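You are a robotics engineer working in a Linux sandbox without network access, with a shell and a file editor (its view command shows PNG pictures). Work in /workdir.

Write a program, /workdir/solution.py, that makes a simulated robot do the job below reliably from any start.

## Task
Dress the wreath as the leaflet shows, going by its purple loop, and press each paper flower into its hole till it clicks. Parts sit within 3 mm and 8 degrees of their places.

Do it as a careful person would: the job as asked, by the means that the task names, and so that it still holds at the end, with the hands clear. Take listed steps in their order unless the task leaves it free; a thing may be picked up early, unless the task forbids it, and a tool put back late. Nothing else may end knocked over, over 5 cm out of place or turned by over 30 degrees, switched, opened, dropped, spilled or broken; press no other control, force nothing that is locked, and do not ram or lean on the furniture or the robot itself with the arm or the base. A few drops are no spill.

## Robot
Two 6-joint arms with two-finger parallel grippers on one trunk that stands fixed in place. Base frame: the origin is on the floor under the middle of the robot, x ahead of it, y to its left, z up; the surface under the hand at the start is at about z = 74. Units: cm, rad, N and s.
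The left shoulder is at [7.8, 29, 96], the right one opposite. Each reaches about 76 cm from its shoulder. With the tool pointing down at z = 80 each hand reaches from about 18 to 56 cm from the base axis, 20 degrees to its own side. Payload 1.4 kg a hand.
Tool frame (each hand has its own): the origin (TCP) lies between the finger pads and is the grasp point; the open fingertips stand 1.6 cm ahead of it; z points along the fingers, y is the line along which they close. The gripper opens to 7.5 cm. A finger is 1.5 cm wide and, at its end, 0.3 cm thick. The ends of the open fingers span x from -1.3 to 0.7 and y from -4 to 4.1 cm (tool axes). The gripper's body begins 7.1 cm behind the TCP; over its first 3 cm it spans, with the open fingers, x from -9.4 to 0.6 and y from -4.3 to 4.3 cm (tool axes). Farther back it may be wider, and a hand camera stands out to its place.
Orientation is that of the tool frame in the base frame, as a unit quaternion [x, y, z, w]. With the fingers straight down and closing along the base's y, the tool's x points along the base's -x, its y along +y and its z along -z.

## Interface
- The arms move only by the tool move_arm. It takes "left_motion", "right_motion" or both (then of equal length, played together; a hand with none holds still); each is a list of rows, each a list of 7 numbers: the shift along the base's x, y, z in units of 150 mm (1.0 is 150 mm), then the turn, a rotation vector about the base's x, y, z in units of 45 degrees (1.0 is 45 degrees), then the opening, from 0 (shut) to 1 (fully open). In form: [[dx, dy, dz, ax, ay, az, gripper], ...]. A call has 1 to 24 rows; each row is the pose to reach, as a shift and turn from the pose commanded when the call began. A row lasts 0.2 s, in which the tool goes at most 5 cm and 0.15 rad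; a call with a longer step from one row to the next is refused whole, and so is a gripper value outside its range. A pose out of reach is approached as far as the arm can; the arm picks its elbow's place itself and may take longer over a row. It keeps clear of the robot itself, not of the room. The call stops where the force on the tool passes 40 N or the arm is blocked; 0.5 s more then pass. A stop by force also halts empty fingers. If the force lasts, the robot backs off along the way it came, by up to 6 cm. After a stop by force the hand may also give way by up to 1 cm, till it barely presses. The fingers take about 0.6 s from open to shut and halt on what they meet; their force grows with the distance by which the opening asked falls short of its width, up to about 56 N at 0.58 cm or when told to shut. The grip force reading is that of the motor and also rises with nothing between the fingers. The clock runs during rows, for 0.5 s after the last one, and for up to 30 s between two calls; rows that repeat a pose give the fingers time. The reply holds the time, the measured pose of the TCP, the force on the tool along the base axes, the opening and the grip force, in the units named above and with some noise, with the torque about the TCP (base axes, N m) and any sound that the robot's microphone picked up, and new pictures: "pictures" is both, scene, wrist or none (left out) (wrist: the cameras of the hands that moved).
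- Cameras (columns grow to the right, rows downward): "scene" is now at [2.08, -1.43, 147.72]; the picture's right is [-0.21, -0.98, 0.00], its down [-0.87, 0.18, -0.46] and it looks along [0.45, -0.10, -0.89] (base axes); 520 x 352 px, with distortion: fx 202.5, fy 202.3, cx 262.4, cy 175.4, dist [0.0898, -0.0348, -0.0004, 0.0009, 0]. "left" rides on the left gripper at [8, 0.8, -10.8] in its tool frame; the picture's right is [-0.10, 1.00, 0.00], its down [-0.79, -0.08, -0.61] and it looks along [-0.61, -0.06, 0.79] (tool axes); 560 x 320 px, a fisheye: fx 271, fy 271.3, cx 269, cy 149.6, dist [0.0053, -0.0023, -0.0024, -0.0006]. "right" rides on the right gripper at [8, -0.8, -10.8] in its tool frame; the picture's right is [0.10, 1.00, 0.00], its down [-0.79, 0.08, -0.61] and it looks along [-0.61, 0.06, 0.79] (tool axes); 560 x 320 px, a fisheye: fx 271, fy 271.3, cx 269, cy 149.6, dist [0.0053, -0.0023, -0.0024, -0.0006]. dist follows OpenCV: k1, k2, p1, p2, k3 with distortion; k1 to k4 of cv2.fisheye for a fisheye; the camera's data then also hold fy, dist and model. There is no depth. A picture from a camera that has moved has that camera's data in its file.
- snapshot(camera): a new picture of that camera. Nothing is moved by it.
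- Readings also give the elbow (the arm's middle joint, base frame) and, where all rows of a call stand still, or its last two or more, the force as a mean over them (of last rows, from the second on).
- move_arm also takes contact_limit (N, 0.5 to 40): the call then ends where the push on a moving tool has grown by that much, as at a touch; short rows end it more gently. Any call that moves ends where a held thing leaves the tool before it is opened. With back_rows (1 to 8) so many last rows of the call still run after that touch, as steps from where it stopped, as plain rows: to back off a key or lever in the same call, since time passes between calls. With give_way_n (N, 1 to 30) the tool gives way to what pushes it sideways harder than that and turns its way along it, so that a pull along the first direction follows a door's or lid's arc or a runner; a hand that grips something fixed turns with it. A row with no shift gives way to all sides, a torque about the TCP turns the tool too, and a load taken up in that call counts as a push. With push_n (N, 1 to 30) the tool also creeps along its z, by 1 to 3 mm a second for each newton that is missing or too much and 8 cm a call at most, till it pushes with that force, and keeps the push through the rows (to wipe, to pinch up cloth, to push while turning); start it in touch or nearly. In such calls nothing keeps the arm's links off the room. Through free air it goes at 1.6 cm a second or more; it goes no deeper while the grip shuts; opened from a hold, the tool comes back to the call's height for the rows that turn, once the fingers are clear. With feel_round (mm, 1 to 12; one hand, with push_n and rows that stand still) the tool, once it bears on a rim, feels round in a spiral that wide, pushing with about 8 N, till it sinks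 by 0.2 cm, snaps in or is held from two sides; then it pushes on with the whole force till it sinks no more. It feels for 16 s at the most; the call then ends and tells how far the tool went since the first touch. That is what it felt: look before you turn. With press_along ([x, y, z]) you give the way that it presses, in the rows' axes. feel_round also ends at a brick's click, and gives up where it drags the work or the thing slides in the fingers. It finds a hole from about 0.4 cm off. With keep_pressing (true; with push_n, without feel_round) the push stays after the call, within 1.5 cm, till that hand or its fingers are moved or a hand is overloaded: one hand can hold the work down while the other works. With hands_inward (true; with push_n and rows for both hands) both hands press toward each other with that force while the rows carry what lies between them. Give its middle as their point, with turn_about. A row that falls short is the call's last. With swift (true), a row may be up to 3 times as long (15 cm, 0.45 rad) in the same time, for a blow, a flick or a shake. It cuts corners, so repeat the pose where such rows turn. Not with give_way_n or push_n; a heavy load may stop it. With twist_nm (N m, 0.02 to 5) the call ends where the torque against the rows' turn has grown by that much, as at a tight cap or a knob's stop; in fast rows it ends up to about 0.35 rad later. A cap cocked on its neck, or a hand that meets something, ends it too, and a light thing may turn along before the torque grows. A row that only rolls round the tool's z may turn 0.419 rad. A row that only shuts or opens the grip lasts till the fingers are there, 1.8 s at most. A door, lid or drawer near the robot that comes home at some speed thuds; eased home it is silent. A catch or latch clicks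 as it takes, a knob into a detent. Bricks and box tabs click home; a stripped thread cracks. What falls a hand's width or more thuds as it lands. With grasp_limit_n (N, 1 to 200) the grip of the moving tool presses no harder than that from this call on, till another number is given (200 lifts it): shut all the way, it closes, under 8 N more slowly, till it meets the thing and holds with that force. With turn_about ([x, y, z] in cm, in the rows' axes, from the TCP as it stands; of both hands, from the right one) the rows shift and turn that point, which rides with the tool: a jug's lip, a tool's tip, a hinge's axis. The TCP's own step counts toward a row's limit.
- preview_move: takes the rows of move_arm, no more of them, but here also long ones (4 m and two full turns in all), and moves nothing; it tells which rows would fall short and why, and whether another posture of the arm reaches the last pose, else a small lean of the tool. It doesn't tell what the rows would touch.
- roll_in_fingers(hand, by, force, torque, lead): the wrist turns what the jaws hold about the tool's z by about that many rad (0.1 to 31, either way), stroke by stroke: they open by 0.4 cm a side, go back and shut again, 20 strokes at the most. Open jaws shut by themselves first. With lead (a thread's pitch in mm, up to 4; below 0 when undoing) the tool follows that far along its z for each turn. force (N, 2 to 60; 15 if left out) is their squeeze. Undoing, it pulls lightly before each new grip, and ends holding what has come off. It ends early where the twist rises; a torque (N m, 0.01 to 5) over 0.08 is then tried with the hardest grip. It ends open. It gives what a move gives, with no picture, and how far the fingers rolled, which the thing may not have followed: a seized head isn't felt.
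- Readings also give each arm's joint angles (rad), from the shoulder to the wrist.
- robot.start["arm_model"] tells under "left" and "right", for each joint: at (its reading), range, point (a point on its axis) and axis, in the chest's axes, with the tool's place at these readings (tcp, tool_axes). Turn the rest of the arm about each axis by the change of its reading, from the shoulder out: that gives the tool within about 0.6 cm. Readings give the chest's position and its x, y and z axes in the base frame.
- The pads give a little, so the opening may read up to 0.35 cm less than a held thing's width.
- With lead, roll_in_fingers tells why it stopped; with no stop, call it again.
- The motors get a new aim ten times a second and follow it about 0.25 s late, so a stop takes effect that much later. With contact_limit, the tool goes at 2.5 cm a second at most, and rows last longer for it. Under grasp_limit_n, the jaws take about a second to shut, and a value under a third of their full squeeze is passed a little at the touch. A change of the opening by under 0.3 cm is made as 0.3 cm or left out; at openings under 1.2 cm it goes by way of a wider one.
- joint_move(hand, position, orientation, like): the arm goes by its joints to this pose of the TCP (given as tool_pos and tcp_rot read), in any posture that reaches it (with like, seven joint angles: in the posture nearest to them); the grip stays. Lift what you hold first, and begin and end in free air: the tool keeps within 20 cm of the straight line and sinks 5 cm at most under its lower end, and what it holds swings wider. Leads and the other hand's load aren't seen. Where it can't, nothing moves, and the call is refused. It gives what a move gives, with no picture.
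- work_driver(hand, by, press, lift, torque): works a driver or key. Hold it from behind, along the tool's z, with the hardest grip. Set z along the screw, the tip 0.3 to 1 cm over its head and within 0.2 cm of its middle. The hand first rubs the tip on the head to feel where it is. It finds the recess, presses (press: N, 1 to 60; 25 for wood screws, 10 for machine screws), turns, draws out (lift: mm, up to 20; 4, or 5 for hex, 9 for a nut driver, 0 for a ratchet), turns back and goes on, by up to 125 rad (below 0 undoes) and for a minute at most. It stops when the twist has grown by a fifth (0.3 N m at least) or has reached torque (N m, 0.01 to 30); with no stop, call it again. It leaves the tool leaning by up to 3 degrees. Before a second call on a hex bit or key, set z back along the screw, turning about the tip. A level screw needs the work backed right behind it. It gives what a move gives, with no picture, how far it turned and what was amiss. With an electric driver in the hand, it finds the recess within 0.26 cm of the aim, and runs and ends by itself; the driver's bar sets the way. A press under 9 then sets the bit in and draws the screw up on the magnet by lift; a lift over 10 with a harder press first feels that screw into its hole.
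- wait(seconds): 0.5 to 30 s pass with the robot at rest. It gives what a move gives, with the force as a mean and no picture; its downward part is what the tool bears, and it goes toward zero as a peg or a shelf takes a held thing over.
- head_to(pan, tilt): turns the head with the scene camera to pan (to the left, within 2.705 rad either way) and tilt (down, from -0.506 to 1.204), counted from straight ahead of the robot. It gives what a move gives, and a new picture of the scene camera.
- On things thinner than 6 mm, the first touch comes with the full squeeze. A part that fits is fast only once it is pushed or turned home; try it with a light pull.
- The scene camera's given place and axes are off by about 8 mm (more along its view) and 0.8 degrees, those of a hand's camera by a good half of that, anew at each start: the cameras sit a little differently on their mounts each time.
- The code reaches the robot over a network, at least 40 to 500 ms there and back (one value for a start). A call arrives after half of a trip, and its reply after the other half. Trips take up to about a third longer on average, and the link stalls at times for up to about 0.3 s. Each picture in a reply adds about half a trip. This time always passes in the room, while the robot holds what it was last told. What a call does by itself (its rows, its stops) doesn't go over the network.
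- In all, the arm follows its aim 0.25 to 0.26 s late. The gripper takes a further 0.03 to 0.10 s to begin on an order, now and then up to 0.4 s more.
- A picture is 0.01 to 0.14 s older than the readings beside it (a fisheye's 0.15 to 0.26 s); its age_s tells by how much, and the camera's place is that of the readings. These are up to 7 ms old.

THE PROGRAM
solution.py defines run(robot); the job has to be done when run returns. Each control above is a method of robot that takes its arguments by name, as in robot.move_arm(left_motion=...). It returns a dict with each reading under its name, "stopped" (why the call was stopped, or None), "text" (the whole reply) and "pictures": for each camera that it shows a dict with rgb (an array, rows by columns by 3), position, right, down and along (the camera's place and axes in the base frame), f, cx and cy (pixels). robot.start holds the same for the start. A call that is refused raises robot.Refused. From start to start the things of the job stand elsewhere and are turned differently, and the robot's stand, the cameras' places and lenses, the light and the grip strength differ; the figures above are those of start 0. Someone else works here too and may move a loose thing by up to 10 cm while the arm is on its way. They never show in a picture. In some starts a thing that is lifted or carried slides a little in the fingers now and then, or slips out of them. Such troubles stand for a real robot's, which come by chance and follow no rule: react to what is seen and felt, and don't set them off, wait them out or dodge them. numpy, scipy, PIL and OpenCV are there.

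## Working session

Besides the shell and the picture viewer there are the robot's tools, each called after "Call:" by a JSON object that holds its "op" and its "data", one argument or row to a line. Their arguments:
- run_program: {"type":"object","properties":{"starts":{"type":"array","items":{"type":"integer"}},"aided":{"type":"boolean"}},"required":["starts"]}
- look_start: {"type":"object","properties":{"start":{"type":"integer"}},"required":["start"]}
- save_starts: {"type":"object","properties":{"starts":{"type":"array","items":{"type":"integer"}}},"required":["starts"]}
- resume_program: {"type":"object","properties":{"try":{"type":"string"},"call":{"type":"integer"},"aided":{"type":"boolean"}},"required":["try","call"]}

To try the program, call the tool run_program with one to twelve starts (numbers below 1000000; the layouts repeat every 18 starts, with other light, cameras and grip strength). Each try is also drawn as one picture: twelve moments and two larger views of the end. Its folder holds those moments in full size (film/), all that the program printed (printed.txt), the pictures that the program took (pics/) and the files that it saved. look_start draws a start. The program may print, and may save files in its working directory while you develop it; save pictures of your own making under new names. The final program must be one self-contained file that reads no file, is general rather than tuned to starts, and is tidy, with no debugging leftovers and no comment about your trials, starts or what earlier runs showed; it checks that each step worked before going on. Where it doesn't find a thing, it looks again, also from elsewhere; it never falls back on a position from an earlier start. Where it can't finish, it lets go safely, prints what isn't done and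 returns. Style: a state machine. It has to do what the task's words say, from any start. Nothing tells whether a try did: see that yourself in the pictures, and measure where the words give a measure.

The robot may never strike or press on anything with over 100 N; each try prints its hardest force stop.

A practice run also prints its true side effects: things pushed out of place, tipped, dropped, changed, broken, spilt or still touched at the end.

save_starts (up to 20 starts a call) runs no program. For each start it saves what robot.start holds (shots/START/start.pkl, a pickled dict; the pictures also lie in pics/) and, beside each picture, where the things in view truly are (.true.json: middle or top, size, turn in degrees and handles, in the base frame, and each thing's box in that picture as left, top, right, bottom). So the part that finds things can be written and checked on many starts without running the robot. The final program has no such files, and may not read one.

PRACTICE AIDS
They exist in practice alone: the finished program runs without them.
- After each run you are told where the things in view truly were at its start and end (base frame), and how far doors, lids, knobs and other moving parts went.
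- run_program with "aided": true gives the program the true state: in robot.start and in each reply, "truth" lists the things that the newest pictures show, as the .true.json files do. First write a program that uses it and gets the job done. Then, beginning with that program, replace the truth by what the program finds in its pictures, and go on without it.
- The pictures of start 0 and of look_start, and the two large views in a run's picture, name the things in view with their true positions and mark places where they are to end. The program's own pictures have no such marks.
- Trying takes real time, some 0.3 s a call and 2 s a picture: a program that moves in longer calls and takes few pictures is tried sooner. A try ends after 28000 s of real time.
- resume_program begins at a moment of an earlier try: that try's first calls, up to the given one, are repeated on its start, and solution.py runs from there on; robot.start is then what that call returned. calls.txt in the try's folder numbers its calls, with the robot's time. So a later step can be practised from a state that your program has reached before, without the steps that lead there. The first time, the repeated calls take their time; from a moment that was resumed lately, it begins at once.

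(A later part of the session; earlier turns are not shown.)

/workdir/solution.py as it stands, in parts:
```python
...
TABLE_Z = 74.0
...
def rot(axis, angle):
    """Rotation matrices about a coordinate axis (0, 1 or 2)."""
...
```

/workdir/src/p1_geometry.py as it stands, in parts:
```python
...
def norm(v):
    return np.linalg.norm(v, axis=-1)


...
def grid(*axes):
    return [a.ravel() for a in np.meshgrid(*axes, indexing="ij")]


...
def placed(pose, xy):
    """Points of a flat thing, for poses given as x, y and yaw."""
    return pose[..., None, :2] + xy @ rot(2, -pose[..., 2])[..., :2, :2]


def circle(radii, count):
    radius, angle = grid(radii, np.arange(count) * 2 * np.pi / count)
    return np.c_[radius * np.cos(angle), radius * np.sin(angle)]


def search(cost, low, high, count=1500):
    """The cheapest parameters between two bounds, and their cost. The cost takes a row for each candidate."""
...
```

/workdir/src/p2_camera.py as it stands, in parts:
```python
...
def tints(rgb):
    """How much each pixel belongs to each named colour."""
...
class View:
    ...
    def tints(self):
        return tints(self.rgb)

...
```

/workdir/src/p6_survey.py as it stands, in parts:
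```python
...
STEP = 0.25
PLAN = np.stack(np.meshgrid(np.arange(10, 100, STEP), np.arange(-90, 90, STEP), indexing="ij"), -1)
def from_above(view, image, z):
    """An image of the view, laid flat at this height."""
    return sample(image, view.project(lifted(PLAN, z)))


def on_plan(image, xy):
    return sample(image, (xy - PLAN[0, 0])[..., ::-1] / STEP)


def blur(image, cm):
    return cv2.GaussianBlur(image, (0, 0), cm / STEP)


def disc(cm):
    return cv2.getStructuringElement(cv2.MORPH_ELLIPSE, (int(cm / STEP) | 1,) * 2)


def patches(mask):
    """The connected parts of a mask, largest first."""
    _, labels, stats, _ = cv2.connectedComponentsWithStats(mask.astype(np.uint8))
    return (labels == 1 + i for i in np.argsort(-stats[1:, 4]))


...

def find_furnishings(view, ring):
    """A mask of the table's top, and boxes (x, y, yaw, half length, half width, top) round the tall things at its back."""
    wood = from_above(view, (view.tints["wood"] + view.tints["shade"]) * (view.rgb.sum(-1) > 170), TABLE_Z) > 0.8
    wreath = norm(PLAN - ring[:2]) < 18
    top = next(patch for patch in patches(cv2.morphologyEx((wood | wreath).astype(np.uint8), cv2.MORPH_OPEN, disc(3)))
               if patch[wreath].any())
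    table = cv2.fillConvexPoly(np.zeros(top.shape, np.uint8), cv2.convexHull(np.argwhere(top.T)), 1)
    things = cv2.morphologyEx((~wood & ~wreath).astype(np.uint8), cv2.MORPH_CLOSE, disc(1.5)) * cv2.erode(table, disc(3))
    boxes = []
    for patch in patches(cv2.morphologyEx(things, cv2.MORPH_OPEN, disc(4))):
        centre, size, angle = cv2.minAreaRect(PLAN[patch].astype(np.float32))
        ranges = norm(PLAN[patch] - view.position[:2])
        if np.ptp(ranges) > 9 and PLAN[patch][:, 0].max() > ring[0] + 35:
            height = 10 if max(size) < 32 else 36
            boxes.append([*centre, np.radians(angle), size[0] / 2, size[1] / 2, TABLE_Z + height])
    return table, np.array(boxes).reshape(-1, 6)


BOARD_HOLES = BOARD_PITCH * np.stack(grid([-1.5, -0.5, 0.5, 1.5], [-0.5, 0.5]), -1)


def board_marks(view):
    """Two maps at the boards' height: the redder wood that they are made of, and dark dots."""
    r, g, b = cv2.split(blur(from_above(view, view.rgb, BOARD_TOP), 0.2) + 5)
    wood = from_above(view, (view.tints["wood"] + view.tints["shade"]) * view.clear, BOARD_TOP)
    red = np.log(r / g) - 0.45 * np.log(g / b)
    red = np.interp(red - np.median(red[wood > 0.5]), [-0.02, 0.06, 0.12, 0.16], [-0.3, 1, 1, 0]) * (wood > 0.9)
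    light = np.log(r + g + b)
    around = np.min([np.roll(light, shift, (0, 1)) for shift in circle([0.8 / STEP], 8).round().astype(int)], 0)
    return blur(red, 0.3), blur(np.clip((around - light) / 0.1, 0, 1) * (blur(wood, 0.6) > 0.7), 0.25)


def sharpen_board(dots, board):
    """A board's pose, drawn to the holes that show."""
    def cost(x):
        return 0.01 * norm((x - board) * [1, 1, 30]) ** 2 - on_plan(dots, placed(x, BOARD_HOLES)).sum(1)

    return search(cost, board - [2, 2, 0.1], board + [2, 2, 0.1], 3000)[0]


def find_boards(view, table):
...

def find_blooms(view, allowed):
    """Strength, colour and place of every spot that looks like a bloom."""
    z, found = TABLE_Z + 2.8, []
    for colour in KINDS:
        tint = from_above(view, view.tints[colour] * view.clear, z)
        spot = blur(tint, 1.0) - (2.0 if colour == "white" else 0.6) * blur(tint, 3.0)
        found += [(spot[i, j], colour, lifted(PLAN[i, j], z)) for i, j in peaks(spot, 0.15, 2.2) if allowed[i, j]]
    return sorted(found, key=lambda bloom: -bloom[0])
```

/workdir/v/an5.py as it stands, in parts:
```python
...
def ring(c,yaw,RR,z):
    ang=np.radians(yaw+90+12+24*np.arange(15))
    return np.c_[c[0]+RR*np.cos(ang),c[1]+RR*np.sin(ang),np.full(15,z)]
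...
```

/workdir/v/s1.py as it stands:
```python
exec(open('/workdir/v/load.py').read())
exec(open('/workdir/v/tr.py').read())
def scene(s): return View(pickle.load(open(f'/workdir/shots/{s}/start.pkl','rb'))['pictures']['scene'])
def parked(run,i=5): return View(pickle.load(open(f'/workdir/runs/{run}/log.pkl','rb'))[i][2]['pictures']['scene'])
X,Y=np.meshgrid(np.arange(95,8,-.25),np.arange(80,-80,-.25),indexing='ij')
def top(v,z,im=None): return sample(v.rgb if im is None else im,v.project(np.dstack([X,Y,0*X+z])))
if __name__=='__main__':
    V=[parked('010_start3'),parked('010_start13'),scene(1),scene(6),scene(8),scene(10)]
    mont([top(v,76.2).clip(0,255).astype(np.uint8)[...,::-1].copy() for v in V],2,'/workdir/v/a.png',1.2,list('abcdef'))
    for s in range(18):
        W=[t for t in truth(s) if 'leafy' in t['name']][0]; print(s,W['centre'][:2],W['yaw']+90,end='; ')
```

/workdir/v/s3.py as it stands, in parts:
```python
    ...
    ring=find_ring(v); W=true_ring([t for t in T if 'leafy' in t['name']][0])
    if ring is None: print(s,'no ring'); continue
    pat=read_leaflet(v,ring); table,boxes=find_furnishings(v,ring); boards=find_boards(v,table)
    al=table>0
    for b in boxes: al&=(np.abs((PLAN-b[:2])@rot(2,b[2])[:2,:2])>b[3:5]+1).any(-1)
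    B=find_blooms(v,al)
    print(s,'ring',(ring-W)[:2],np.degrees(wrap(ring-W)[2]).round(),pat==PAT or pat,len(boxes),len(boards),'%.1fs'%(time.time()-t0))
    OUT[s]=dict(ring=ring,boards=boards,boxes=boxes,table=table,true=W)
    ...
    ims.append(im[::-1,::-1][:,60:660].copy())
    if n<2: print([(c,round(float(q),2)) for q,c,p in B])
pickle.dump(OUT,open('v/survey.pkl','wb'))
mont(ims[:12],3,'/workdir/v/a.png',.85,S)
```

View /workdir/v/a.png

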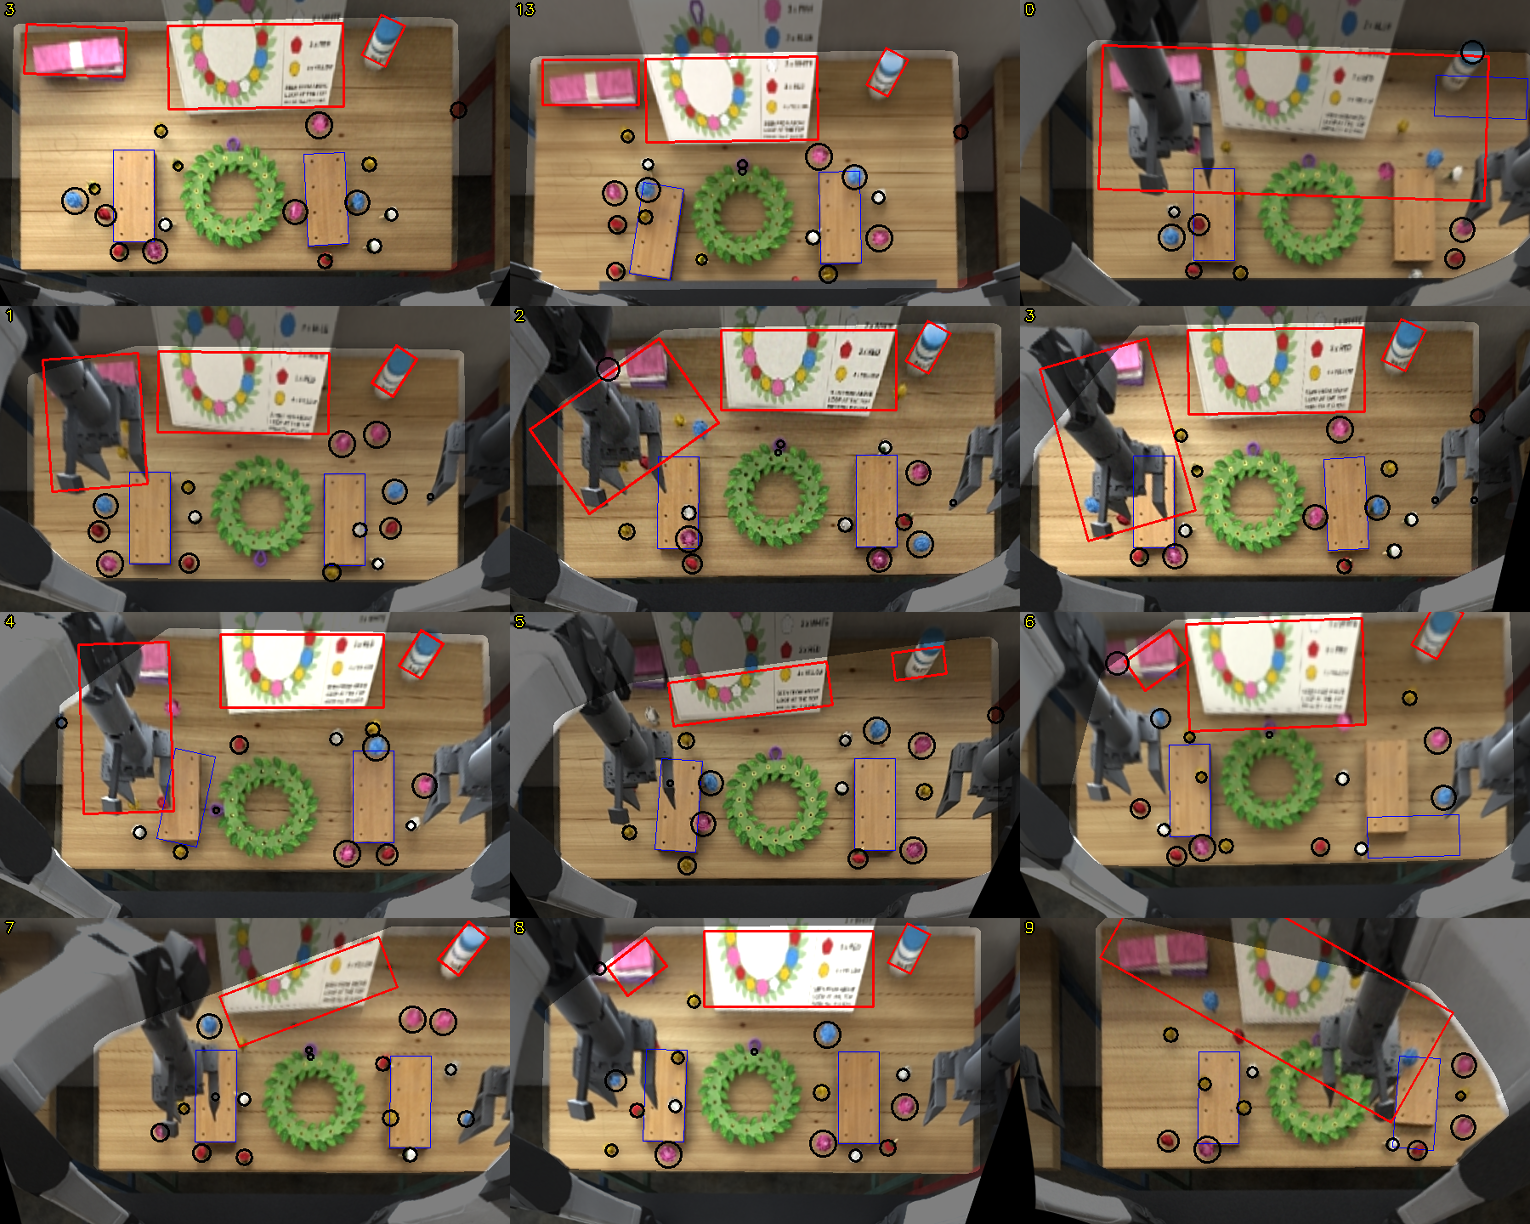

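```bash
cd /workdir; python3 - <<'E'
p='src/p6_survey.py'; s=open(p).read()
a=s.index('def find_furnishings'); b=s.index('def find_blooms')
s=s[:a]+'''def find_furnishings(view, ring):
    """Masks of the table's top and of the tall things at its back, and boxes round these.

    A box is x, y, yaw, half length, half width and top."""
    wood = from_above(view, (view.tints["wood"] + view.tints["shade"]) * (view.rgb.sum(-1) > 130), TABLE_Z) > 0.8
    wreath = norm(PLAN - ring[:2]) < 18
    top = next(patch for patch in patches(opened(wood | wreath, 3)) if patch[wreath].any())
    table = cv2.fillConvexPoly(np.zeros(top.shape, np.uint8), cv2.convexHull(np.argwhere(top.T)), 1)
    things = cv2.morphologyEx((~wood & ~wreath).astype(np.uint8), cv2.MORPH_CLOSE, disc(1.5)) * table
    tall, boxes = np.zeros_like(table), []
    for width, height in ((15, 34), (5.3, 10)):
        for patch in patches(opened(things > tall, width)):
            if PLAN[patch][:, 0].max() > ring[0] + 35:
                centre, size, angle = cv2.minAreaRect(PLAN[patch].astype(np.float32))
                boxes.append([*centre, np.radians(angle), size[0] / 2, size[1] / 2, TABLE_Z + height])
                tall |= cv2.dilate(patch.astype(np.uint8), disc(width / 2)) & things
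    return table, tall, np.array(boxes).reshape(-1, 6)


BOARD_HOLES = BOARD_PITCH * np.stack(grid([-1.5, -0.5, 0.5, 1.5], [-0.5, 0.5]), -1)


def board_marks(view):
    """Two maps at the boards' height: the redder wood that they are made of, and dark dots."""
    r, g, b = cv2.split(blur(from_above(view, view.rgb, BOARD_TOP), 0.2) + 5)
    wood = from_above(view, (view.tints["wood"] + view.tints["shade"]) * view.clear, BOARD_TOP) > 0.9
    wood = cv2.erode(wood.astype(np.float32), disc(1))
    red = np.log(r / g) - 0.45 * np.log(g / b)
    red = np.clip((red - blur(red * wood, 8) / (blur(wood, 8) + 1e-3)) / 0.05, -1, 1) * wood
    light = np.log(r + g + b)
    around = np.min([np.roll(light, shift, (0, 1)) for shift in circle([0.8 / STEP], 8).round().astype(int)], 0)
    return blur(red, 0.3), blur(np.clip((around - light) / 0.15, 0, 1) * (blur(wood, 1) > 0.5), 0.25)


def sharpen_board(dots, board):
    """A board's pose, drawn to the holes that show."""
    def cost(x):
        return 0.01 * norm((x - board) * [1, 1, 30]) ** 2 - on_plan(dots, placed(x, BOARD_HOLES)).sum(1)

    return search(cost, board - [2, 2, 0.1], board + [2, 2, 0.1], 3000)[0]


def find_boards(view, table):
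    red, dots = board_marks(view)
    near_dots, boards = blur(cv2.dilate(dots, disc(1.5)), 0.5), []
    inner = np.stack(grid(np.linspace(-12.5, 12.5, 9), [-5, 0, 5]), -1)
    outer = np.vstack([np.stack(grid(np.linspace(-12, 12, 9), [-7, 7]), -1), np.stack(grid([-15.5, 15], [-4, 0, 4]), -1)])

    def cost(x):
        taken = sum(norm(x[:, :2] - board[:2]) < 14 for board in boards)
        return taken + sum(weight * on_plan(image, placed(x, points)).mean(1) for weight, image, points in
                           ((1, red, outer), (-1, red * table, inner), (-3, near_dots * table, BOARD_HOLES)))

    for _ in range(2):
        board, value = search(cost, [20, -60, -1.6], [70, 60, 1.6], 30000)
        if value < -0.6:
            boards.append(sharpen_board(dots, board))
    return boards


'''+s[b:]
s=s.replace('''def patches(mask):''','''def opened(mask, cm):
    """What is left of a mask without its parts narrower than this."""
    return cv2.morphologyEx(mask.astype(np.uint8), cv2.MORPH_OPEN, disc(cm))


def patches(mask):''')
open(p,'w').write(s)
p='v/s3.py'; s=open(p).read()
s=s.replace("table,boxes=find","table,tall,boxes=find").replace("al=table>0","al=cv2.erode(table,disc(1))>tall").replace("    for b in boxes: al&=(np.abs((PLAN-b[:2])@rot(2,b[2])[:2,:2])>b[3:5]+1).any(-1)\n","")
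s=s.replace("    print(s,'ring'","    if 0: print(s,'ring'").replace("if n<2: print","if 0: print").replace("ims[:12],3,'/workdir/v/a.png',.85","ims,4,'/workdir/v/a.png',.62").replace("if ring is None: print(s,'no ring'); continue","if ring is None: ims.append(ims[-1]*0); continue")
open(p,'w').write(s)
E
python3 v/s3.py
```

```text
(no output)
```

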